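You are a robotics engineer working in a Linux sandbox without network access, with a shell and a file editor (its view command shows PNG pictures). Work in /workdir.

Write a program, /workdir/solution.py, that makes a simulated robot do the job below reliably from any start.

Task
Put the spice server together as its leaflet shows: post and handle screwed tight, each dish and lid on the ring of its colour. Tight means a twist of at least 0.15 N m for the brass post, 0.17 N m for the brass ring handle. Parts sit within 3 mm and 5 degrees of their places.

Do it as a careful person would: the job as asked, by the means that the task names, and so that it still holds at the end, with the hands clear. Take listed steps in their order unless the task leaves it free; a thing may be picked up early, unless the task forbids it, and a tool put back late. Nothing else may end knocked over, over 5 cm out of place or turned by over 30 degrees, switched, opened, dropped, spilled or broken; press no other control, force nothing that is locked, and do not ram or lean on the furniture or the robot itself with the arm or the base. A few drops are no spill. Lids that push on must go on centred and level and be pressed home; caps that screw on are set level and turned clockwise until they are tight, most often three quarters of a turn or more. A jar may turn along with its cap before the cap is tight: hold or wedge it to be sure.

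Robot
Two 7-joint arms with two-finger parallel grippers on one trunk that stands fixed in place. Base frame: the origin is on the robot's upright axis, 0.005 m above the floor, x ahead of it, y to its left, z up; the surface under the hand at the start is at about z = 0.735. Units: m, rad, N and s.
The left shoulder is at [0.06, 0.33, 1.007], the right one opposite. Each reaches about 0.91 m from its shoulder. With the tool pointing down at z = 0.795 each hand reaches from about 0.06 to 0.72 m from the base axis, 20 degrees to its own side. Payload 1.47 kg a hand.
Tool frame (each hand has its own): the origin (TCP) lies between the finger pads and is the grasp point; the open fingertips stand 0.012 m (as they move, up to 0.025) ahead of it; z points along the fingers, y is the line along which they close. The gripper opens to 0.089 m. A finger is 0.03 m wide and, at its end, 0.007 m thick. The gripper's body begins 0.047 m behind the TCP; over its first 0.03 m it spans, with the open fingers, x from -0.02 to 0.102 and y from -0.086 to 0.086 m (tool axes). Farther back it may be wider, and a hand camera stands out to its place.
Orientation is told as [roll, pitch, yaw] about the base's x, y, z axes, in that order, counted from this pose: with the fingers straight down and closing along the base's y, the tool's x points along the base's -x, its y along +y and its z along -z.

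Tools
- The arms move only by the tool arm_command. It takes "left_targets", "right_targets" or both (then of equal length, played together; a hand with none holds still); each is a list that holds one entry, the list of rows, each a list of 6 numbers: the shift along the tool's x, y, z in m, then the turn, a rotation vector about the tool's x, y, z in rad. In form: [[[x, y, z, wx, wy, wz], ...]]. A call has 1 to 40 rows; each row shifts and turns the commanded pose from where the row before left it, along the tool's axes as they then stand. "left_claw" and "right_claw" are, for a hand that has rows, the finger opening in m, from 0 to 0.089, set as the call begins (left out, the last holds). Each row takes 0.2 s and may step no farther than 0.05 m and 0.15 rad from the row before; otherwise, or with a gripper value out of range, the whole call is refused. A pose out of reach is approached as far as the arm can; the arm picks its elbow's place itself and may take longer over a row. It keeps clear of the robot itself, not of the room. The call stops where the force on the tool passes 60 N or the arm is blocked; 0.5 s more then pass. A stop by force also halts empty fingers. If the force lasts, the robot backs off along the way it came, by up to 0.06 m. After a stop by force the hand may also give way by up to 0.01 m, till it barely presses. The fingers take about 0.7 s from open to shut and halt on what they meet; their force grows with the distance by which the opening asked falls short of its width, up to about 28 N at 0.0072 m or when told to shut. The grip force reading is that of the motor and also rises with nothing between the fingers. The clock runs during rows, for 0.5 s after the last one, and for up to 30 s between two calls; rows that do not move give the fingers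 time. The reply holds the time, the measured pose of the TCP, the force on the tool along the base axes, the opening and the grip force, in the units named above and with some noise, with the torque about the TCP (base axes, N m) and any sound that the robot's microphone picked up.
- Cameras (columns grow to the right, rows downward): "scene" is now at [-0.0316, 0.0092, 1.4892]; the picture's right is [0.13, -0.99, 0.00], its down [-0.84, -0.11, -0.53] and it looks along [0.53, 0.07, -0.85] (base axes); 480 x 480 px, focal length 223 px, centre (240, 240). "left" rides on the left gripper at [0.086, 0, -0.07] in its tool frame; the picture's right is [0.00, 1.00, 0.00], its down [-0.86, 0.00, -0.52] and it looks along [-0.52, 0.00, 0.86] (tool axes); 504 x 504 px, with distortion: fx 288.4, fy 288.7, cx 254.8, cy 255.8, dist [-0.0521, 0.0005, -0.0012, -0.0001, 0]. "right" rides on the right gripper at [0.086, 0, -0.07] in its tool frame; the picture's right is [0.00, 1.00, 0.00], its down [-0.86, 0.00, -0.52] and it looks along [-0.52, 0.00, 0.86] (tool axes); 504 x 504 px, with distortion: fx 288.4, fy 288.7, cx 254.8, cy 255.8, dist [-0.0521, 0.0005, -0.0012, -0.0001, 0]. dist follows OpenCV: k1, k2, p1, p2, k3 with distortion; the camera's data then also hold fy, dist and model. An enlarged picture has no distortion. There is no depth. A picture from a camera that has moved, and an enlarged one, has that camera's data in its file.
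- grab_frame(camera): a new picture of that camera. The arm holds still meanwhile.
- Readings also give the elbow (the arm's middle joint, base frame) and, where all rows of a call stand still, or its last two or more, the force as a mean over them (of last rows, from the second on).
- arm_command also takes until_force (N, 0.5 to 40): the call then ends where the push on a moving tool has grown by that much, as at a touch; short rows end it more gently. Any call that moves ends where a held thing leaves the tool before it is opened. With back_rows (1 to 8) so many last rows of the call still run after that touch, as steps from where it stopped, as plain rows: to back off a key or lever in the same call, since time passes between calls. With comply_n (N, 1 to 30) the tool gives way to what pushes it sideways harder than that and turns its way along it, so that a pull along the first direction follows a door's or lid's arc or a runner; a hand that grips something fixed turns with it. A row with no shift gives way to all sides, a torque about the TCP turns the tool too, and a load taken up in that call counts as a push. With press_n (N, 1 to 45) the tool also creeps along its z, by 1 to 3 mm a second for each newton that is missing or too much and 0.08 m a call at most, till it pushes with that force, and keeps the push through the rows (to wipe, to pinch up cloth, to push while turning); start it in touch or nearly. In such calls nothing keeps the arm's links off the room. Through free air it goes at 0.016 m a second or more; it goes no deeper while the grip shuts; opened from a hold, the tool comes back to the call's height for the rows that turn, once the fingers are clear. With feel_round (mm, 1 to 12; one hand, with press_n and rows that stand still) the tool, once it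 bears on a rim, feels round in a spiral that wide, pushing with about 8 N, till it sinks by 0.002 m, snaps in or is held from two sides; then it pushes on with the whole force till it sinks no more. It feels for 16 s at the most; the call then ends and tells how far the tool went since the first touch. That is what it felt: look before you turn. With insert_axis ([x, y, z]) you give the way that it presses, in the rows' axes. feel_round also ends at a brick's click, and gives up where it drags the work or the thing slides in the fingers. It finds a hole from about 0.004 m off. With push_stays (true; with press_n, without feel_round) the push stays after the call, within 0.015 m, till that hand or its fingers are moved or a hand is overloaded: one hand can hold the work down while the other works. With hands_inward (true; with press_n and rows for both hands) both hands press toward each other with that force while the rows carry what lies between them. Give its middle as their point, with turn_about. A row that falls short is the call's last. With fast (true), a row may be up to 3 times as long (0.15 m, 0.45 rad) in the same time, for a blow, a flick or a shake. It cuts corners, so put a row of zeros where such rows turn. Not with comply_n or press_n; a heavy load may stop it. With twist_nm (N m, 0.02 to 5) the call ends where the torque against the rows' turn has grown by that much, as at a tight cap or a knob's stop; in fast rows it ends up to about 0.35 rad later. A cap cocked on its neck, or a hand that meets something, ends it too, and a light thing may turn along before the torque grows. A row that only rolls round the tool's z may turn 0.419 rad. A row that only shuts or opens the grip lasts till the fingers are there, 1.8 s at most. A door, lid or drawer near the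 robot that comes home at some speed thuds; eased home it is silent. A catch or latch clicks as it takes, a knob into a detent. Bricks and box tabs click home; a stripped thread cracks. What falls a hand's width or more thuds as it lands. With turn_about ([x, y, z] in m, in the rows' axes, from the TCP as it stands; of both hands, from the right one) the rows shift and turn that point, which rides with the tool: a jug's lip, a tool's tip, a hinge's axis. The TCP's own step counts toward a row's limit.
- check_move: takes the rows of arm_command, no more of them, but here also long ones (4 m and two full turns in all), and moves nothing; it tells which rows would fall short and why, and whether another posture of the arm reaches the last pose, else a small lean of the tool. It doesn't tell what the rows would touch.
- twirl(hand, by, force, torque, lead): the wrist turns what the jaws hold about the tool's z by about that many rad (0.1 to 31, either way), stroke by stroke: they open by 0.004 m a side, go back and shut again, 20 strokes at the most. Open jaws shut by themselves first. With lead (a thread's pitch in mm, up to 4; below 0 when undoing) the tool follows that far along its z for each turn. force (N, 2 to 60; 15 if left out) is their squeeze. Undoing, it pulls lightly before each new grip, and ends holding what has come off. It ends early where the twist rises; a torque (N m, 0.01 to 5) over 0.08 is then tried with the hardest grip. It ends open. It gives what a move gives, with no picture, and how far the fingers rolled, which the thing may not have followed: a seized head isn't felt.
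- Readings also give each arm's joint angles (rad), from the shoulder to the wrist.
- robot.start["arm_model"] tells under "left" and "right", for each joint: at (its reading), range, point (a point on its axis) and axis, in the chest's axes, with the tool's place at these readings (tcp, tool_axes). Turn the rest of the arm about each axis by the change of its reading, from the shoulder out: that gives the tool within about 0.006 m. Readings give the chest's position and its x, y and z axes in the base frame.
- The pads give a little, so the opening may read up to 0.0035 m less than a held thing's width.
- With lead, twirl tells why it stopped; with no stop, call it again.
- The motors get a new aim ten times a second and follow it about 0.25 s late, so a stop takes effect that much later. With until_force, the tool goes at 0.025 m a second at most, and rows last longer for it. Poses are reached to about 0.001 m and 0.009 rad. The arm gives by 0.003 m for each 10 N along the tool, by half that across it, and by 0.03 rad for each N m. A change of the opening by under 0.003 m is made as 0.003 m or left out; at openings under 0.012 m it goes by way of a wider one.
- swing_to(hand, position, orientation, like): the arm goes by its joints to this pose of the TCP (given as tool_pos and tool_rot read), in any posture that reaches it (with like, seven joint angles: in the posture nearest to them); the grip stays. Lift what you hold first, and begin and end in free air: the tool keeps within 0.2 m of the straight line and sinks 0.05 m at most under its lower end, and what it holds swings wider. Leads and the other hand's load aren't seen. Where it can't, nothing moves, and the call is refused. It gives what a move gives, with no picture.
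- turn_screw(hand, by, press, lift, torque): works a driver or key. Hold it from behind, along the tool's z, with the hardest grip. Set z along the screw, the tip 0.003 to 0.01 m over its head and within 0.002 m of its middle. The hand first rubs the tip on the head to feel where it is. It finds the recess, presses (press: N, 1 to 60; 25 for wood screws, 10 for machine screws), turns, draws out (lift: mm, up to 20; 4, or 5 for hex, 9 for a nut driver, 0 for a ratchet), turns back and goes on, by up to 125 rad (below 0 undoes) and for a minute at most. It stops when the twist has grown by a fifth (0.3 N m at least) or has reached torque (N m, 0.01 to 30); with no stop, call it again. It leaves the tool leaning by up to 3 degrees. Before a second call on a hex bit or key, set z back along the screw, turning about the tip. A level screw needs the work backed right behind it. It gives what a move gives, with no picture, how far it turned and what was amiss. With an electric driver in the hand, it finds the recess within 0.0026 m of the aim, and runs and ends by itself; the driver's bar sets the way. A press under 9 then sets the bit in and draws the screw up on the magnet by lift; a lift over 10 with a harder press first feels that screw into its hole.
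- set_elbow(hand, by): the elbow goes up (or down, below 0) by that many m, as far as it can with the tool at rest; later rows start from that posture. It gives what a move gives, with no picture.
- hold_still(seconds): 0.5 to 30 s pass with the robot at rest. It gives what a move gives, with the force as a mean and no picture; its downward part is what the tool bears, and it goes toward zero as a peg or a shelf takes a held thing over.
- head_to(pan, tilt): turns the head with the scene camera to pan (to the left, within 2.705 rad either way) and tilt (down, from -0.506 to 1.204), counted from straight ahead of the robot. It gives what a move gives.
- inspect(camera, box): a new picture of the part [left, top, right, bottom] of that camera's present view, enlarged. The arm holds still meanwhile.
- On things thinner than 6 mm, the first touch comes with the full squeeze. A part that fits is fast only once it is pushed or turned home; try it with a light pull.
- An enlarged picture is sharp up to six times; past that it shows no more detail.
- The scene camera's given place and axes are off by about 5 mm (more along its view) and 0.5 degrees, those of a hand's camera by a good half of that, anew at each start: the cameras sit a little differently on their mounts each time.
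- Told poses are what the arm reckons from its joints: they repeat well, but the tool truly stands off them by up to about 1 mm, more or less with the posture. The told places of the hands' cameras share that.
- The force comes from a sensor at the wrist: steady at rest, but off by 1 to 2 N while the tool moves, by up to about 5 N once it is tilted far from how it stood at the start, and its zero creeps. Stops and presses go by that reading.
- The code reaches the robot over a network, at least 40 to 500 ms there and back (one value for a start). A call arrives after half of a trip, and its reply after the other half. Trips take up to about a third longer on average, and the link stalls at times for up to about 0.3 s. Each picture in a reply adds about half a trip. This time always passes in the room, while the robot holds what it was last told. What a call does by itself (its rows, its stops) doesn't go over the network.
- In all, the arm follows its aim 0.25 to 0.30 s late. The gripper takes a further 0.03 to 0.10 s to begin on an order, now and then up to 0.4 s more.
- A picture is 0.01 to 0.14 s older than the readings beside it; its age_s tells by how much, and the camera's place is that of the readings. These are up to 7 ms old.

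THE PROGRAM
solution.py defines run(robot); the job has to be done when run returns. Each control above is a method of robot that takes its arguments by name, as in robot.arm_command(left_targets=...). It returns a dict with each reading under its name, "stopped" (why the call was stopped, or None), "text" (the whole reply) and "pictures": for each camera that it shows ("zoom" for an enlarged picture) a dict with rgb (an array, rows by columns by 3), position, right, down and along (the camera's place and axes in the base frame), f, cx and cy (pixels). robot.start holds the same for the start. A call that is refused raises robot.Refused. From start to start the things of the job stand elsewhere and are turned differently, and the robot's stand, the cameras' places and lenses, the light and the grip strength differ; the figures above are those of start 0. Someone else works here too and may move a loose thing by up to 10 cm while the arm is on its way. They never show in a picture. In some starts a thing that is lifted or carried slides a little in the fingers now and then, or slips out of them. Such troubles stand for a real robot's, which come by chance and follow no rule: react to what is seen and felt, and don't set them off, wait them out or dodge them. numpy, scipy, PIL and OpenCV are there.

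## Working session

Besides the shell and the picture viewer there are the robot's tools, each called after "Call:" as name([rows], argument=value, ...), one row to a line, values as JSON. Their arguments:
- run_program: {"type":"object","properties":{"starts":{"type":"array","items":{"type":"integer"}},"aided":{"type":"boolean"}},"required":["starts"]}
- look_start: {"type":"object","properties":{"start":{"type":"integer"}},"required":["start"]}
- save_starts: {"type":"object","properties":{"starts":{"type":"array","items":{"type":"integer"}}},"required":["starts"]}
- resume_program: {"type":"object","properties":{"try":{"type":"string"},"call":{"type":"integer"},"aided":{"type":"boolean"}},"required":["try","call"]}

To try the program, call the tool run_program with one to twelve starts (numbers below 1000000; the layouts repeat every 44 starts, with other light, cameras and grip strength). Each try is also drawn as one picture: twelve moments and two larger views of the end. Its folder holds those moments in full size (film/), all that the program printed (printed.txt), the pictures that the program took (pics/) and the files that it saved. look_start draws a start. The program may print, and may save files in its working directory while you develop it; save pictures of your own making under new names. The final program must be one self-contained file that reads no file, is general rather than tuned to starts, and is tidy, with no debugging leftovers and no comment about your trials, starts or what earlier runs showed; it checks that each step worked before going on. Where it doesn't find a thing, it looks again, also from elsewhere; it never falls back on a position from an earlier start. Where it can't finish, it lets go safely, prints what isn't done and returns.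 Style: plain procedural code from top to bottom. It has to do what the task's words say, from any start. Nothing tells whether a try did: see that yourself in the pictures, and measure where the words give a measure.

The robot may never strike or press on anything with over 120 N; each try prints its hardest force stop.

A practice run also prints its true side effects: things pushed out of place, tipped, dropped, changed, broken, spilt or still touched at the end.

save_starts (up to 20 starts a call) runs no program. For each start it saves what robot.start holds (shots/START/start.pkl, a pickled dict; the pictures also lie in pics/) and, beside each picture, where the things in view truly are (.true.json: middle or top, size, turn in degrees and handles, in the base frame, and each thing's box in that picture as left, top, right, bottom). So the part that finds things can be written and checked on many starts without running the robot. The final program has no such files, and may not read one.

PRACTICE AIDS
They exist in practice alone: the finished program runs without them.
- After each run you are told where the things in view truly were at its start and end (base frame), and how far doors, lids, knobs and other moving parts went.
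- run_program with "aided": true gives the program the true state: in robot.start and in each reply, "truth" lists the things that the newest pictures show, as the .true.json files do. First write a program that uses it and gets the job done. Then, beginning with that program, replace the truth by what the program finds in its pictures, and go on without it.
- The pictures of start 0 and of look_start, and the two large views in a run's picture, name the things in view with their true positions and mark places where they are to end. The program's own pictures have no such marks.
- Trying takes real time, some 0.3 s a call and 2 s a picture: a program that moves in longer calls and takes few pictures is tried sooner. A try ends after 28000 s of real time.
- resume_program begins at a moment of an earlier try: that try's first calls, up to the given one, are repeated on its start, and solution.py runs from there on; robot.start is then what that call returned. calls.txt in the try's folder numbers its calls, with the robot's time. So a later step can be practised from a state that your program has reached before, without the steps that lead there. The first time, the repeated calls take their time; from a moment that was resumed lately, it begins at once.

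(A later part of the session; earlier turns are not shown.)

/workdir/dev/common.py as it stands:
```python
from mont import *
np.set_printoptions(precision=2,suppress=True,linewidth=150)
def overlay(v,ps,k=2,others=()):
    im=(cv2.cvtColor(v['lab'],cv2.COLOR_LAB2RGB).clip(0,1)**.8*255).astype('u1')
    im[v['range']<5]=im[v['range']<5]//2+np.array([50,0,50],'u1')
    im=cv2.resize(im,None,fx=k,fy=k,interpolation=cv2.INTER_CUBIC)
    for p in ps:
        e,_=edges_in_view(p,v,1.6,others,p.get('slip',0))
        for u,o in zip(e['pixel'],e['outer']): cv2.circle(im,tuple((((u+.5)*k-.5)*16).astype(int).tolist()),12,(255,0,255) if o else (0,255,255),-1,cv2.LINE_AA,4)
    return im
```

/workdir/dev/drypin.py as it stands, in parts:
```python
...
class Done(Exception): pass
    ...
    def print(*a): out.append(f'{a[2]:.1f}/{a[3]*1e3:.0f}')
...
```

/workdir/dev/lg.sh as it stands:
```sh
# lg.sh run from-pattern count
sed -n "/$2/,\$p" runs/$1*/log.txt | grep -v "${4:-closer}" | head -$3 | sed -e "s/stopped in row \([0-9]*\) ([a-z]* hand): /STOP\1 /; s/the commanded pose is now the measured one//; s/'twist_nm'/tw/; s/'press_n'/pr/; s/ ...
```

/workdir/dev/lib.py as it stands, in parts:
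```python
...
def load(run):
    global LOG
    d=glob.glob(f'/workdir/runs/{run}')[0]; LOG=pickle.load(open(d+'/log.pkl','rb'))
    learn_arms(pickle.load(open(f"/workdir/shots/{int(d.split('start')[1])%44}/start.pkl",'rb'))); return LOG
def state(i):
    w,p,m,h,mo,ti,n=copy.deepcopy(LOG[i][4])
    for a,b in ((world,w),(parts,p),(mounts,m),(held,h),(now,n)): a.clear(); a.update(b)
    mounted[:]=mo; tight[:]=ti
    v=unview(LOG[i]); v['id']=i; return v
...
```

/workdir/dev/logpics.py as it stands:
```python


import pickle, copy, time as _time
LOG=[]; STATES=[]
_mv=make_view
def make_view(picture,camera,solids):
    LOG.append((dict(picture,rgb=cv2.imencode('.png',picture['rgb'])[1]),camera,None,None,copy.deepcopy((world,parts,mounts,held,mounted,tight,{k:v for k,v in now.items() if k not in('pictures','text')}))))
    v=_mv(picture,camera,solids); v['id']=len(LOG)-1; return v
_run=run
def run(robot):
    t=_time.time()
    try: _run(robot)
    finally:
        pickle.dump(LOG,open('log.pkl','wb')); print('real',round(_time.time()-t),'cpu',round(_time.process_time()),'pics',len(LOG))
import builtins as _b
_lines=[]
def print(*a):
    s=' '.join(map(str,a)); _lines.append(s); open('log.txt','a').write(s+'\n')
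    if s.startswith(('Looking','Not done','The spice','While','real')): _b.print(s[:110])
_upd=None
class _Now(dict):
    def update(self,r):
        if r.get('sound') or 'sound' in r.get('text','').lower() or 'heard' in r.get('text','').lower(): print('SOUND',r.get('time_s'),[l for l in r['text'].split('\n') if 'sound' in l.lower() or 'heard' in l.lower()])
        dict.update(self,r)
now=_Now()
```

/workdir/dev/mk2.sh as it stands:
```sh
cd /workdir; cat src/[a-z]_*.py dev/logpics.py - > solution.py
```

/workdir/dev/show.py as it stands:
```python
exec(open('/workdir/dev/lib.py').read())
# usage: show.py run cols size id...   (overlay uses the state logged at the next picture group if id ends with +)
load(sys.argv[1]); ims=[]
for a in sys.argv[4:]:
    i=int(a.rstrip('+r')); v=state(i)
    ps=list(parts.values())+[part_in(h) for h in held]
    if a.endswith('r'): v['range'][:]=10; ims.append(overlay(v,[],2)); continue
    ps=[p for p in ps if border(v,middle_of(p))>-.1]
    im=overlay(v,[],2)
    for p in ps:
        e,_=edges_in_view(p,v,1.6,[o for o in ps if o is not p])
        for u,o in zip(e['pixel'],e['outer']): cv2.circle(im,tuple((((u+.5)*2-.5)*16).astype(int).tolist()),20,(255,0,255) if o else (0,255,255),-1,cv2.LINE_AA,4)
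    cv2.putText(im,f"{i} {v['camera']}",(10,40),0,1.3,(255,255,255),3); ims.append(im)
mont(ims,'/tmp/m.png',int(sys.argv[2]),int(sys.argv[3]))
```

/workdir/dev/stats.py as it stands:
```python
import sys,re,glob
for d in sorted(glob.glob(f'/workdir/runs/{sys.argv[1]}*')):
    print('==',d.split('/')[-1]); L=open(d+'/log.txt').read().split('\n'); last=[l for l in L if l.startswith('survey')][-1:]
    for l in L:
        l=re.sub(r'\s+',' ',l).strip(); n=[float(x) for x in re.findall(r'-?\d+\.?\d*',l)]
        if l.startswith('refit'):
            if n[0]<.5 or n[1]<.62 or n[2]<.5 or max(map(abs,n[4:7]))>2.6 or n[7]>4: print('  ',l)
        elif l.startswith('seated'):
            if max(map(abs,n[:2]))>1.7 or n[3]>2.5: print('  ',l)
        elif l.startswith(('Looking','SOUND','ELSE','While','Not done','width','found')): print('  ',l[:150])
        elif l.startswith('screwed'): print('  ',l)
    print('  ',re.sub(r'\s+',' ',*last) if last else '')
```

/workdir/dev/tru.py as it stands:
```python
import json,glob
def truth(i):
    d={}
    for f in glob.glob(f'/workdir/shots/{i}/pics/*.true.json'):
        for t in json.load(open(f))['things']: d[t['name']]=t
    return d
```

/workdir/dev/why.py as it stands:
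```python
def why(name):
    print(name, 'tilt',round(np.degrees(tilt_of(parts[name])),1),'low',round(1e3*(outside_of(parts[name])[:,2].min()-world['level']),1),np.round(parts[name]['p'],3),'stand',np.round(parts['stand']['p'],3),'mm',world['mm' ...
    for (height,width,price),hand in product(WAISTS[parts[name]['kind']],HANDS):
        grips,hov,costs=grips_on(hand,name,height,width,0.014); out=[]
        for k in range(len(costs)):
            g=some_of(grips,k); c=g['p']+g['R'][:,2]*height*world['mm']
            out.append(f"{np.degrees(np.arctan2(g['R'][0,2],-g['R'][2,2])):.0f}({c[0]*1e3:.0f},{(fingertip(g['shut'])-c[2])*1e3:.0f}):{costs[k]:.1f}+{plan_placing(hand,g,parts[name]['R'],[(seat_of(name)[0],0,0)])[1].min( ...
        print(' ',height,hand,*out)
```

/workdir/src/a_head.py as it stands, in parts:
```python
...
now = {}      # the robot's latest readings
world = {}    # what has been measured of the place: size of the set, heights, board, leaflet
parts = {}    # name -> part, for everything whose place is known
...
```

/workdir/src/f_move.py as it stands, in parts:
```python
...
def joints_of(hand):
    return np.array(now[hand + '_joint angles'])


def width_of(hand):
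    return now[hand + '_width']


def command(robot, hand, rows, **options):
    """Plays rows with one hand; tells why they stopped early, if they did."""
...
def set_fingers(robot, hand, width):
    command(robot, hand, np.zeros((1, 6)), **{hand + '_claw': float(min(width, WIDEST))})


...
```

Call:
run_program(starts=[234,223,240,249])

```text
start 234: the program ran to its end; ended at 602 s after 314 calls; force stops 0; side effects: none; picture: runs/026_start234/film.png
truly, at the start (base frame, m): round cedar stand middle [0.584, 0.093, 0.779], turned 16.0 degrees; blue salt dish middle [0.464, 0.301, 0.778], turned -78.0 degrees; small blue cone lid middle [0.633, -0.124, 0.789], turned -116.0 degrees; green cumin dish middle [0.584, 0.259, 0.778], turned -141.0 degrees; small green cone lid middle [0.515, -0.13, 0.789], turned -83.0 degrees; yellow paprika dish middle [0.341, 0.249, 0.778], turned -170.0 degrees; small yellow cone lid middle [0.406, -0.041, 0.789], turned -39.0 degrees; brass post middle [0.614, 0.362, 0.762], turned 71.0 degrees; brass ring handle middle [0.396, 0.167, 0.77], turned -140.0 degrees; crank knob middle [0.693, -0.415, 0.767], turned -82.0 degrees; red napkin middle [0.795, -0.225, 0.774], its own corners [[0.829, -0.127, 0.751], [0.768, -0.198, 0.75], [0.797, -0.338, 0.75], [0.843, -0.178, 0.75]], 17% lying open; mill drawer middle [0.708, -0.509, 0.766], turned -82.0 degrees; hopper cover middle [0.796, -0.396, 0.758], turned -82.0 degrees; grey wooden board middle [0.487, 0.063, 0.755], turned -83.0 degrees; grinding ring middle [0.829, -0.492, 0.758], turned -82.0 degrees; spindle sleeve middle [0.891, -0.388, 0.77], turned -82.0 degrees
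truly, at the end (base frame, m): round cedar stand middle [0.587, 0.097, 0.779], turned 17.0 degrees; blue salt dish middle [0.466, 0.301, 0.778], turned -78.0 degrees; small blue cone lid middle [0.635, -0.123, 0.789], turned -116.0 degrees; green cumin dish middle [0.586, 0.26, 0.778], turned -141.0 degrees; small green cone lid middle [0.518, -0.129, 0.789], turned -83.0 degrees; yellow paprika dish middle [0.342, 0.249, 0.778], turned -169.0 degrees; small yellow cone lid middle [0.408, -0.041, 0.789], turned -39.0 degrees; brass post middle [0.587, 0.097, 0.839], turned -5.0 degrees; brass ring handle middle [0.587, 0.097, 0.91], turned -111.0 degrees
Looking again: the post is not where it was.
The spice server is put together.
real 975 cpu 144 pics 112

start 223: the program ran to its end; ended at 754 s after 441 calls; force stops 0; side effects: none; picture: runs/026_start223/film.png
truly, at the start (base frame, m): round cedar stand middle [0.7, 0.056, 0.769], turned -98.0 degrees; blue salt dish middle [0.539, 0.05, 0.768], turned -10.0 degrees; small blue cone lid middle [0.769, -0.144, 0.778], turned -172.0 degrees; green cumin dish middle [0.709, 0.306, 0.768], turned -76.0 degrees; small green cone lid middle [0.646, -0.11, 0.778], turned -3.0 degrees; yellow paprika dish middle [0.554, 0.276, 0.768], turned 108.0 degrees; small yellow cone lid middle [0.485, -0.129, 0.778], turned 142.0 degrees; brass post middle [0.637, 0.207, 0.765], turned 129.0 degrees; brass ring handle middle [0.501, 0.158, 0.761], turned -78.0 degrees; crank knob middle [0.724, -0.431, 0.758], turned -98.0 degrees; red napkin middle [0.873, -0.274, 0.765], its own corners [[0.932, -0.189, 0.742], [0.854, -0.242, 0.741], [0.845, -0.385, 0.741], [0.932, -0.242, 0.741]],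 17% lying open; mill drawer middle [0.713, -0.525, 0.758], turned -98.0 degrees; hopper cover middle [0.829, -0.44, 0.75], turned -98.0 degrees; grey wooden board middle [0.653, 0.063, 0.747], turned -98.0 degrees
truly, at the end (base frame, m): round cedar stand middle [0.705, 0.06, 0.769], turned -95.0 degrees; blue salt dish middle [0.54, 0.051, 0.768], turned -10.0 degrees; small blue cone lid middle [0.771, -0.143, 0.778], turned -172.0 degrees; green cumin dish middle [0.71, 0.307, 0.768], turned -76.0 degrees; small green cone lid middle [0.647, -0.11, 0.778], turned -3.0 degrees; yellow paprika dish middle [0.555, 0.277, 0.768], turned 108.0 degrees; small yellow cone lid middle [0.487, -0.129, 0.778], turned 142.0 degrees; brass post middle [0.705, 0.06, 0.824], turned 102.0 degrees; brass ring handle middle [0.705, 0.06, 0.89], turned -20.0 degrees
Looking again: the post is not in the fingers as it should be.
Looking again: a swing ended early: stopped (left hand): the held thing left the tool; the commanded pose is n
The spice server is put together.
real 1158 cpu 73 pics 106

start 240: the program ran to its end; ended at 513 s after 289 calls; force stops 0; side effects: none; picture: runs/026_start240/film.png
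truly, at the start (base frame, m): round cedar stand middle [0.695, 0.118, 0.772], turned 175.0 degrees; blue salt dish middle [0.632, 0.337, 0.771], turned -24.0 degrees; small blue cone lid middle [0.758, -0.113, 0.783], turned 136.0 degrees; green cumin dish middle [0.789, 0.345, 0.758], turned -79.0 degrees; small green cone lid middle [0.57, -0.124, 0.783], turned -153.0 degrees; yellow paprika dish middle [0.531, 0.078, 0.771], turned 34.0 degrees; small yellow cone lid middle [0.523, -0.042, 0.783], turned -174.0 degrees; brass post middle [0.703, 0.292, 0.768], turned 24.0 degrees; brass ring handle middle [0.45, 0.063, 0.761], turned -111.0 degrees; grey wooden board middle [0.6, 0.104, 0.748], turned -88.0 degrees
truly, at the end (base frame, m): round cedar stand middle [0.698, 0.121, 0.772], turned 177.0 degrees; blue salt dish middle [0.635, 0.338, 0.771], turned -24.0 degrees; small blue cone lid middle [0.76, -0.113, 0.783], turned 136.0 degrees; green cumin dish middle [0.789, 0.345, 0.758], turned -79.0 degrees; small green cone lid middle [0.572, -0.124, 0.783], turned -153.0 degrees; yellow paprika dish middle [0.533, 0.079, 0.771], turned 34.0 degrees; small yellow cone lid middle [0.525, -0.041, 0.783], turned -174.0 degrees; brass post middle [0.698, 0.121, 0.834], turned 39.0 degrees; brass ring handle middle [0.698, 0.121, 0.907], turned 92.0 degrees
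The spice server is put together.
real 804 cpu 46 pics 91

start 249: the program ran to its end; ended at 902 s after 459 calls; force stops 0; side effects: none; picture: runs/026_start249/film.png
truly, at the start (base frame, m): round cedar stand middle [0.46, 0.174, 0.762], turned -174.0 degrees; blue salt dish middle [0.304, 0.332, 0.761], turned 33.0 degrees; small blue cone lid middle [0.55, -0.06, 0.76], turned -122.0 degrees; green cumin dish middle [0.532, 0.366, 0.761], turned -113.0 degrees; small green cone lid middle [0.444, -0.039, 0.772], turned 72.0 degrees; yellow paprika dish middle [0.571, 0.465, 0.748], turned -87.0 degrees; small yellow cone lid middle [0.311, -0.033, 0.772], turned 145.0 degrees; brass post middle [0.304, 0.459, 0.746], turned 90.0 degrees; brass ring handle middle [0.243, 0.095, 0.74], turned 4.0 degrees; grey wooden board middle [0.414, 0.192, 0.738], turned -85.0 degrees; spice server leaflet middle [0.782, 0.264, 0.865], turned -79.0 degrees; crank knob middle [0.584, -0.283, 0.748], turned -86.0 degrees
truly, at the end (base frame, m): round cedar stand middle [0.461, 0.176, 0.762], turned -173.0 degrees; blue salt dish middle [0.305, 0.334, 0.761], turned 34.0 degrees; small blue cone lid middle [0.55, -0.06, 0.76], turned -122.0 degrees; green cumin dish middle [0.533, 0.368, 0.761], turned -113.0 degrees; small green cone lid middle [0.447, -0.037, 0.772], turned 72.0 degrees; yellow paprika dish middle [0.571, 0.465, 0.748], turned -87.0 degrees; small yellow cone lid middle [0.314, -0.032, 0.772], turned 145.0 degrees; brass post middle [0.461, 0.176, 0.823], turned -168.0 degrees; brass ring handle middle [0.461, 0.176, 0.895], turned 76.0 degrees; grey wooden board middle [0.415, 0.193, 0.738], turned -85.0 degrees
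Looking again: the post is not in the fingers as it should be.
Looking again: the post is not in the fingers as it should be.
Looking again: the post is not in the fingers as it should be.
Looking again: the post is not in the fingers as it should be.
The spice server is put together.
real 1239 cpu 251 pics 159
```

```bash
cd /workdir && python3 dev/stats.py 026 | cut -c1-130 | grep -v survey; grep -h "pinned" runs/026*/log.txt | tr -s ' '; sh dev/lg.sh 026_start234 'strokes' 60 'closer\|refit\|turned\|turn -\|survey\|line\|plan' | sed 's/the torque grew by the amount asked;//' | sed -n '4,9p;22,28p';  sh dev/lg.sh 026_start249 '^post' 60 'closer\|turn\|survey\|refit' | head -16
```

```text
== 026_start223
   refit post 1.0 1.0 0.94 0.82 [-0.3 -0. -5.1] 3.5 43
   width 0.0 0.023600117539289384 003, 2.4, 0.464, 1.552, 1.81]
   Looking again: the post is not in the fingers as it should be.
   Looking again: a swing ended early: stopped (left hand): the held thing left the tool; the commanded pose is now the measured o
   refit post 0.99 0.99 0.94 1.15 [ 5. 3.6 -2.6] 3.4 61
   screwed [-0.1 -0. 0.1] 31.4 0
   refit handle 0.88 0.92 0.96 1.0 [ 3. -0.4 2.2] 0.7 93
   screwed [ 0.1 -0.3 0.1] 23.0 0
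== 026_start234
   refit post 0.99 0.99 0.94 1.0 [ 3.8 -0.5 -5.1] 0.2 50
   screwed [ 0.1 -0.2 0.2] 22.4 0
   refit post 0.51 0.55 0.48 0.77 [-0.1 0.3 -0. ] 0.0 80
   Looking again: the post is not where it was.
   refit handle 0.88 0.87 0.95 1.7 [ 2.6 -0.9 -0.7] 8.9 92
   screwed [ 0.1 -0.3 -0.5] 29.8 0
== 026_start240
   refit post 0.83 0.83 0.81 0.65 [-0.7 -1.7 -3.7] 1.7 46
   screwed [-0. -0.3 0.3] 29.8 0
   screwed [-0.1 0.3 0.1] 27.1 0
== 026_start249
   refit post 0.99 0.98 0.97 0.92 [-1.2 2.8 -1.3] 0.3 41
   width 0.0144 0.010989609674759097 9]
   Looking again: the post is not in the fingers as it should be.
   width 0.0144 0.010989609674759097 9]
   Looking again: the post is not in the fingers as it should be.
   width 0.0144 0.010989609674759097 8]
   Looking again: the post is not in the fingers as it should be.
   width 0.0144 0.010989609674759097 1]
   Looking again: the post is not in the fingers as it should be.
   screwed [-0.2 -0. 0.1] 22.6 0
   screwed [-0.1 -0.1 -0.6] 24.1 0
 pinned [2.4 1.4 2.8] [-5.3, -2.6, 15.1] None
 pinned [2.3 0.1 0.5] [-5.8, -3.2, 14.5] None
 pinned [0.2 0.1 8. ] [-5.1, -3.6, 14.9] None
 pinned [ 0.7 -0. 7.5] [-5.8, -3.9, 14.4] None
 pinned [ 1.8 -0.3 -0.7] [-4.3, -0.9, 13.4] None
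 pinned [ 1.6 0.4 -1.3] [-5.4, -2.4, 15.3] None
 pinned [ 0.7 -0.2 0.4] [-3.6, -6.7, 14.5] None
 pinned [ 0.9 0.1 -0.8] [-2.8, -5.9, 15.1] None
 turn 4.71 {tw: 0.08} None [ 0.09 -0.06 0.02] [ 1.7 2.5 -0.6] 0.0259 [586.2 95.3 886.4] -2.101 [-1.4 -0.7 14.4]
 turn 4.71 {tw: 0.08} None [ 0. -0.03 0. ] [ 3.7 2.1 -0.9] 0.0257 [586.4 95.5 884.7] -2.11 [-0.3 -0.5 15.2]
 turn 4.71 {tw: 0.08} STOP20  [-0.07 0. -0.08] [ 1. 1. -0.7] 0.0257 [583.6 96.2 885.2] -0.108 [-0.1 -0.4 15. ]
 turn 0.7 {tw: 0.22} STOP13  [-0.02 -0.02 -0.09] [ 0.8 1.2 -0.3] 0.0252 [583.2 93.4 883.7] 1.18 [ 0.1 -0.4 14.9]
 turn 0.7 {tw: 0.22} STOP3  [ 0.05 0. -0.05] [ 0.2 0.3 -0.8] 0.0257 [584.5 94.2 884.2] 1.157 [ 0.4 -0.1 14.9]
 screwed [ 0.1 -0.2 0.2] 22.4 0
 turn 4.71 {tw: 0.08} None [-0.06 0.01 0.04] [ 2.5 1.6 -0.1] 0.006 [587.1 96.8 935.3] -2.234 [-2.7 -1.6 15.3]
 turn 4.71 {tw: 0.08} None [0.01 0. 0.04] [ 3.2 2.5 -0.5] 0.0379 [586.9 96.7 934.9] -2.218 [-2.8 -1.7 15.9]
 turn 4.72 {tw: 0.08} None [-0.01 0.02 0.04] [ 2. 2.6 -0.6] 0.006 [586.6 96.9 933.1] -2.234 [-2.1 -1.1 15.4]
 turn 4.71 {tw: 0.08} STOP16  [-0.07 0.06 -0.12] [ 0.3 0.5 -0.7] 0.0379 [586.7 97.1 932.6] 0.405 [-1.1 -0.4 14.9]
 turn 0.7 {tw: 0.25} STOP19  [ 0.08 -0.04 0.13] [ 1.4 -0.6 -0.7] 0.006 [586.4 96.5 933.6] 1.607 [-1.1 -0.1 14.5]
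 turn 0.7 {tw: 0.25} STOP2  [-0.01 -0.02 0.14] [ 1.4 0. -0.3] 0.006 [586.3 96.1 933.6] 1.604 [-0.8 0.3 14.5]
 screwed [ 0.1 -0.3 -0.5] 29.8 0
post 64.9
 plan post left 3.24 78.0 (11, 25)
 down False [-0.5 0.2 -0.5] False [ 0.5 -0.3 0.9] -12.5
 width 0.0144 0.010989609674759097 9]
chest position: [-0.0, -0.0001, 1.007]
chest axes: [[1.0, 0.0, 0.0], [0.0, 1.0, 0.0], [0.0, 0.0, 1.0]]
head pan, tilt: [0.332, 1.011]
Looking again: the post is not in the fingers as it should be.
post 117.9
 plan post left 3.4 78.0 (11, 25)
 down False [1.1 0.4 0.6] False [ 0.9 -0.3 1.1] -11.4
 width 0.0144 0.010989609674759097 9]
chest position: [-0.0, -0.0001, 1.007]
chest axes: [[1.0, 0.0, 0.0], [0.0, 1.0, 0.0], [0.0, 0.0, 1.0]]
head pan, tilt: [0.332, 1.011]
Looking again: the post is not in the fingers as it should be.
```

```bash
cd /workdir && sh dev/lg.sh 026_start223 '^post' 32 'closer\|turn\|survey\|chest\|head\| 1.0 \[-*0\. ' ; python3 dev/show.py 026_start234 3 280 78 79 80; cat > /tmp/a.py <<'EOF'
exec(open('/workdir/dev/lib.py').read()); exec(open('/workdir/dev/why.py').read())
load('026_start249'); state(41); P=copy.deepcopy(parts); state(40); parts.update(P); world['surveyed']=True; why('post')
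EOF
python3 /tmp/a.py; grep -n "" runs/026_start240/calls.txt | awk '{print $2,$3,$4}' | tr '\n' ';' | sed 's/ s arm_command/A/g; s/ s inspect/i/g; s/ s swing_to/S/g; s/ s hold_still/h/g' | tr ';' '\n' | cat -n | grep -B3 "h$" | tr -s ' \t' ':' | tr '\n' ' ' | cut -c400-1500
```

```text
post 64.3
 plan post left 1.41 -65.0 (24, 38)
 refit post 0.99 0.99 0.94 1.0 [ 0.5 -1.2 -1.4] 0.2 41
 refit post 0.98 0.98 0.94 1.0 [-0.2 0. 0.2] 0.3 42
 refit post 0.99 0.99 0.94 2.0 [ 0.1 -0. -0.1] 0.1 42
 down False [-0.5 -0.5 0.6] False [-0.1 -0.3 -0.1] 0.8
 refit post 1.0 1.0 0.94 0.82 [-0.3 -0. -5.1] 3.5 43
REFUSED left [ 0.04 0.89 0.03 1.08 0.28 1.5 -2.43] [0.08 0.84 0. 1.26 1.14 1.32 1.11] [[0.70099572 0.07652934 0.91311548]] it found no way there; nothing moved
 width 0.0 0.023600117539289384 003, 2.4, 0.464, 1.552, 1.81]
right_elbow: [-0.1319, -0.268, 1.226]
Looking again: the post is not in the fingers as it should be.
Looking again: a swing ended early: stopped (left hand): the held thing left the tool; .
post 129.3
 plan post left 2.87 -52.0 (24, 38)
 refit post 1.0 1.0 0.96 1.0 [ 0.9 -1.4 -0.4] 0.2 56
 refit post 0.99 0.99 0.96 1.0 [ 0. 0. -0.] 0.1 56
 refit post 0.98 0.98 0.96 1.0 [-0.2 -0.1 -0.4] 0.3 57
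 refit post 0.98 0.98 0.95 2.0 [0.1 0. 0.1] 0.1 57
 down False [-0.1 0.1 -0.1] False [ 0. -0.4 -0.3] 17.7
 refit post 0.99 0.99 0.95 0.83 [-0.3 -0.1 -0.4] 0.3 58
 refit stand 0.87 0.89 0.9 2.12 [ 2. -0.7 0. ] 0.1 61
 refit post 0.99 0.99 0.94 1.15 [ 5. 3.6 -2.6] 3.4 61
 line up [ 3.1 4.4 42. ] 3.3
 refit stand 0.87 0.88 0.9 1.74 [-0.3 -0.2 0. ] 0.0 64
 refit post 0.96 0.95 0.94 1.35 [-0.8 -0.3 -1.7] 0.3 64
 line up [ 0.2 0.2 -0.7] 0.6
 lowered [-0. 0.4 5.6] True
 refit stand 0.87 0.88 0.89 1.63 [0.4 0.3 0. ] 0.0 67
 refit post 0.94 0.93 0.95 1.35 [ 0.3 -0.3 0.2] 0.0 67
 seated [-0.2 -0.2 5.8] 0.1
 pin right -1.408925400076414 0.015495671137756383 [ 0. 0.72 -0.7 ] [-0. -1. 0.]
 pinned [2.4 1.4 2.8] [-5.3, -2.6, 15.1] None
post tilt 90.5 low -12.2 [0.36 0.46 0.75] stand [0.46 0.17 0.74] mm 0.001017556451366583
  49 left -104(0,8):0.9+inf -91(0,8):1.2+inf -78(-9,5):2.1+inf 78(9,5):2.1+0.9 91(0,8):1.2+inf 104(0,4):2.4+inf
  49 right
  83 left -104(0,8):1.3+inf -91(9,5):2.1+inf 91(9,5):1.9+2.4 104(0,8):1.4+inf
  83 right
  30 left -104(6,8):0.9+inf -91(6,8):1.1+inf 91(-6,8):1.1+inf 104(-9,5):1.7+inf
  30 right
.7h -- :75:89.2A :76:90.2A :77:92.3A :78:93.4h -- :81:96.4S :82:97.7S :83:99.1S :84:100.2h -- :87:100.5i :88:102.1A :89:104.3A :90:105.4h -- :94:107.2A :95:108.2A :96:111.0A :97:112.0h -- :108:136.9A :109:138.1A :110:141.0S :111:142.0h -- :157:269.5A :158:271.3A :159:272.7A :160:273.8h :161:273.8i :162:273.9i :163:274.1i :164:275.7h -- :168:284.5A :169:288.4S :170:289.8A :171:290.9h -- :180:292.6i :181:301.1A :182:303.8S :183:304.8h :184:304.9i :185:305.8A :186:308.0A :187:309.1h -- :192:315.9A :193:317.1A :194:319.4A :195:320.4h :196:320.5i :197:323.2S :198:325.6S :199:326.7h -- :202:327.0i :203:328.4A :204:330.9A :205:332.0h -- :209:333.9A :210:334.9A :211:337.6A :212:338.7h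 -- :223:358.8A :224:360.0A :225:363.6S :226:364.6h -- :267:493.2A :268:495.0A :269:496.4A :270:497.5h :271:497.5i :272:497.7i :273:497.8i :274:499.3h -- :277:506.1A :278:508.9S :279:510.3A :280:511.4h 
```

View /tmp/m.png

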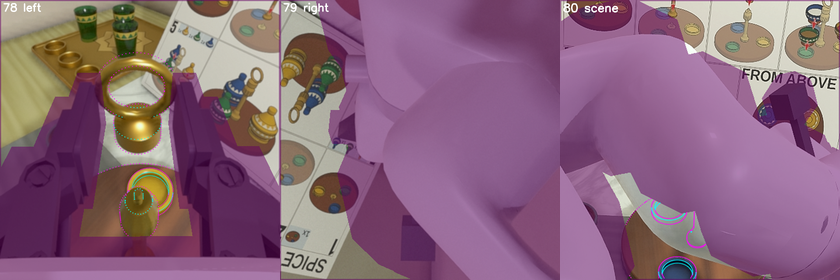

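```bash
cd /workdir && cat > dev/x_torque.py <<'EOF'
def _run(robot):
    now.update(robot.start); h='left'; out=[]
    idle=now[h+'_wrist_torque'][2]; j0=joints_of(h)[6]; w=width_of(h)
    def go(sign,tw,n=20):
        set_fingers(robot,h,0); a=joints_of(h)[6]
        s=command(robot,h,[[0,0,0,0,0,sign*.01]]*n,twist_nm=tw)
        out.append(f"{sign*tw}:{'STOP' if s else 'free'} {j0-a:.3f}->{j0-joints_of(h)[6]:.3f} t{now[h+'_wrist_torque'][2]-idle:.2f}")
        set_fingers(robot,h,w)
    for tw in (.1,.13,.16,.19,.22,.26,.32): 
        go(-1,tw,12)
        if 'free' in out[-1]: break
    go(-1,1,40)
    for tw in (.05,.1,.15,.18,.21,.25,.3,.4,.5): go(1,tw,40)
    _b.print(*out,sep='\n')
EOF
sh dev/mk2.sh < dev/x_torque.py
```

```text
(no output)
```

Call:
resume_program(try="026_start240", call=157)

```text
start 240: the program ran to its end; ended at 337 s after 39 calls; force stops 0; side effects: server stand is still touched; picture: runs/027_start240/film.png
truly, at the start (base frame, m): round cedar stand middle [0.695, 0.118, 0.772], turned 175.0 degrees; blue salt dish middle [0.632, 0.337, 0.771], turned -24.0 degrees; small blue cone lid middle [0.758, -0.113, 0.783], turned 136.0 degrees; green cumin dish middle [0.789, 0.345, 0.758], turned -79.0 degrees; small green cone lid middle [0.57, -0.124, 0.783], turned -153.0 degrees; yellow paprika dish middle [0.531, 0.078, 0.771], turned 34.0 degrees; small yellow cone lid middle [0.523, -0.042, 0.783], turned -174.0 degrees; brass post middle [0.703, 0.292, 0.768], turned 24.0 degrees; brass ring handle middle [0.45, 0.063, 0.761], turned -111.0 degrees; grey wooden board middle [0.6, 0.104, 0.748], turned -88.0 degrees
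truly, at the end (base frame, m): round cedar stand middle [0.696, 0.119, 0.772], turned 176.0 degrees; blue salt dish middle [0.632, 0.337, 0.771], turned -24.0 degrees; small blue cone lid middle [0.758, -0.113, 0.783], turned 136.0 degrees; green cumin dish middle [0.789, 0.345, 0.758], turned -79.0 degrees; small green cone lid middle [0.571, -0.125, 0.783], turned -153.0 degrees; yellow paprika dish middle [0.532, 0.078, 0.771], turned 34.0 degrees; small yellow cone lid middle [0.523, -0.042, 0.783], turned -174.0 degrees; brass post middle [0.696, 0.119, 0.834], turned 39.0 degrees; brass ring handle middle [0.45, 0.063, 0.761], turned -111.0 degrees; grey wooden board middle [0.601, 0.104, 0.748], turned -88.0 degrees; spice server leaflet middle [0.947, 0.161, 0.874], turned -87.0 degrees; crank knob middle [0.76, -0.355, 0.759], turned -88.0 degrees; green tea glass middle [0.924, 0.486, 0.783], turned -88.0 degrees
-0.1:STOP -0.002->-0.007 t0.09
-0.13:STOP -0.008->-0.026 t0.10
-0.16:free -0.019->-0.125 t-0.12
-1:free -0.134->-0.499 t-0.01
0.05:STOP -0.499->-0.298 t0.05
0.1:STOP -0.298->-0.096 t-0.10
0.15:STOP -0.096->0.012 t0.03
0.18:STOP 0.012->0.012 t0.01
0.21:STOP 0.012->0.014 t0.02
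0.25:STOP 0.014->0.016 t0.00
0.3:STOP 0.016->0.018 t0.02
0.4:STOP 0.016->0.018 t0.04
0.5:STOP 0.018->0.030 t0.01
real 96 cpu 1 pics 0
```

Call:
resume_program(try="026_start240", call=267)

```text
start 240: the program ran to its end; ended at 563 s after 36 calls; force stops 0; side effects: server stand is still touched; picture: runs/028_start240/film.png
truly, at the start (base frame, m): round cedar stand middle [0.695, 0.118, 0.772], turned 175.0 degrees; blue salt dish middle [0.632, 0.337, 0.771], turned -24.0 degrees; small blue cone lid middle [0.758, -0.113, 0.783], turned 136.0 degrees; green cumin dish middle [0.789, 0.345, 0.758], turned -79.0 degrees; small green cone lid middle [0.57, -0.124, 0.783], turned -153.0 degrees; yellow paprika dish middle [0.531, 0.078, 0.771], turned 34.0 degrees; small yellow cone lid middle [0.523, -0.042, 0.783], turned -174.0 degrees; brass post middle [0.703, 0.292, 0.768], turned 24.0 degrees; brass ring handle middle [0.45, 0.063, 0.761], turned -111.0 degrees; grey wooden board middle [0.6, 0.104, 0.748], turned -88.0 degrees
truly, at the end (base frame, m): round cedar stand middle [0.697, 0.122, 0.772], turned 177.0 degrees; blue salt dish middle [0.634, 0.338, 0.771], turned -24.0 degrees; small blue cone lid middle [0.759, -0.113, 0.783], turned 136.0 degrees; green cumin dish middle [0.789, 0.345, 0.758], turned -79.0 degrees; small green cone lid middle [0.572, -0.124, 0.783], turned -153.0 degrees; yellow paprika dish middle [0.533, 0.078, 0.771], turned 34.0 degrees; small yellow cone lid middle [0.525, -0.042, 0.783], turned -174.0 degrees; brass post middle [0.697, 0.122, 0.834], turned 40.0 degrees; brass ring handle middle [0.697, 0.122, 0.906], turned 92.0 degrees; grey wooden board middle [0.602,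 0.104, 0.748], turned -88.0 degrees; red napkin middle [0.879, -0.175, 0.766], its own corners [[0.922, -0.08, 0.743], [0.855, -0.146, 0.742], [0.87, -0.288, 0.742], [0.931, -0.132, 0.742]], 17% lying open; spice server leaflet middle [0.947, 0.161, 0.874], turned -87.0 degrees; crank knob middle [0.76, -0.355, 0.759], turned -88.0 degrees
-0.1:STOP -0.002->-0.014 t0.07
-0.13:free -0.007->-0.118 t-0.12
-1:free -0.120->-0.501 t0.00
0.05:STOP -0.501->-0.317 t0.05
0.1:STOP -0.324->-0.129 t-0.11
0.15:STOP -0.134->0.000 t0.03
0.18:STOP 0.000->0.002 t0.05
0.21:STOP 0.000->0.002 t0.05
0.25:STOP 0.000->0.002 t0.07
0.3:STOP 0.000->0.004 t0.08
0.4:STOP 0.002->0.002 t0.09
0.5:STOP 0.000->0.004 t0.12
real 133 cpu 1 pics 0
```

```bash
cd /workdir && ls && wc -l src/* && cat dev/mk2.sh && cat dev/sub.py
```

```text
dev
pics
runs
shots
solution.py
src
start0
   84 src/a_head.py
  155 src/b_shapes.py
  227 src/c_fit.py
   60 src/d_hand.py
  141 src/e_arm.py
  207 src/f_move.py
   84 src/g_find.py
  160 src/h_search.py
  136 src/i_look.py
  138 src/j_plan.py
  166 src/k_carry.py
  148 src/l_screw.py
   86 src/m_run.py
 1792 total
cd /workdir; cat src/[a-z]_*.py dev/logpics.py - > solution.py
def sub(p,*pairs):
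    p='/workdir/src/'+p; s=open(p).read()
    for a,b in pairs:
        assert a in s,(p,a); s=s.replace(a,b)
    open(p,'w').write(s)
def between(p,a,b,new):
    p='/workdir/src/'+p; s=open(p).read(); i=s.index(a); j=s.index(b,i) if b else len(s)
    open(p,'w').write(s[:i]+new+s[j:])
```

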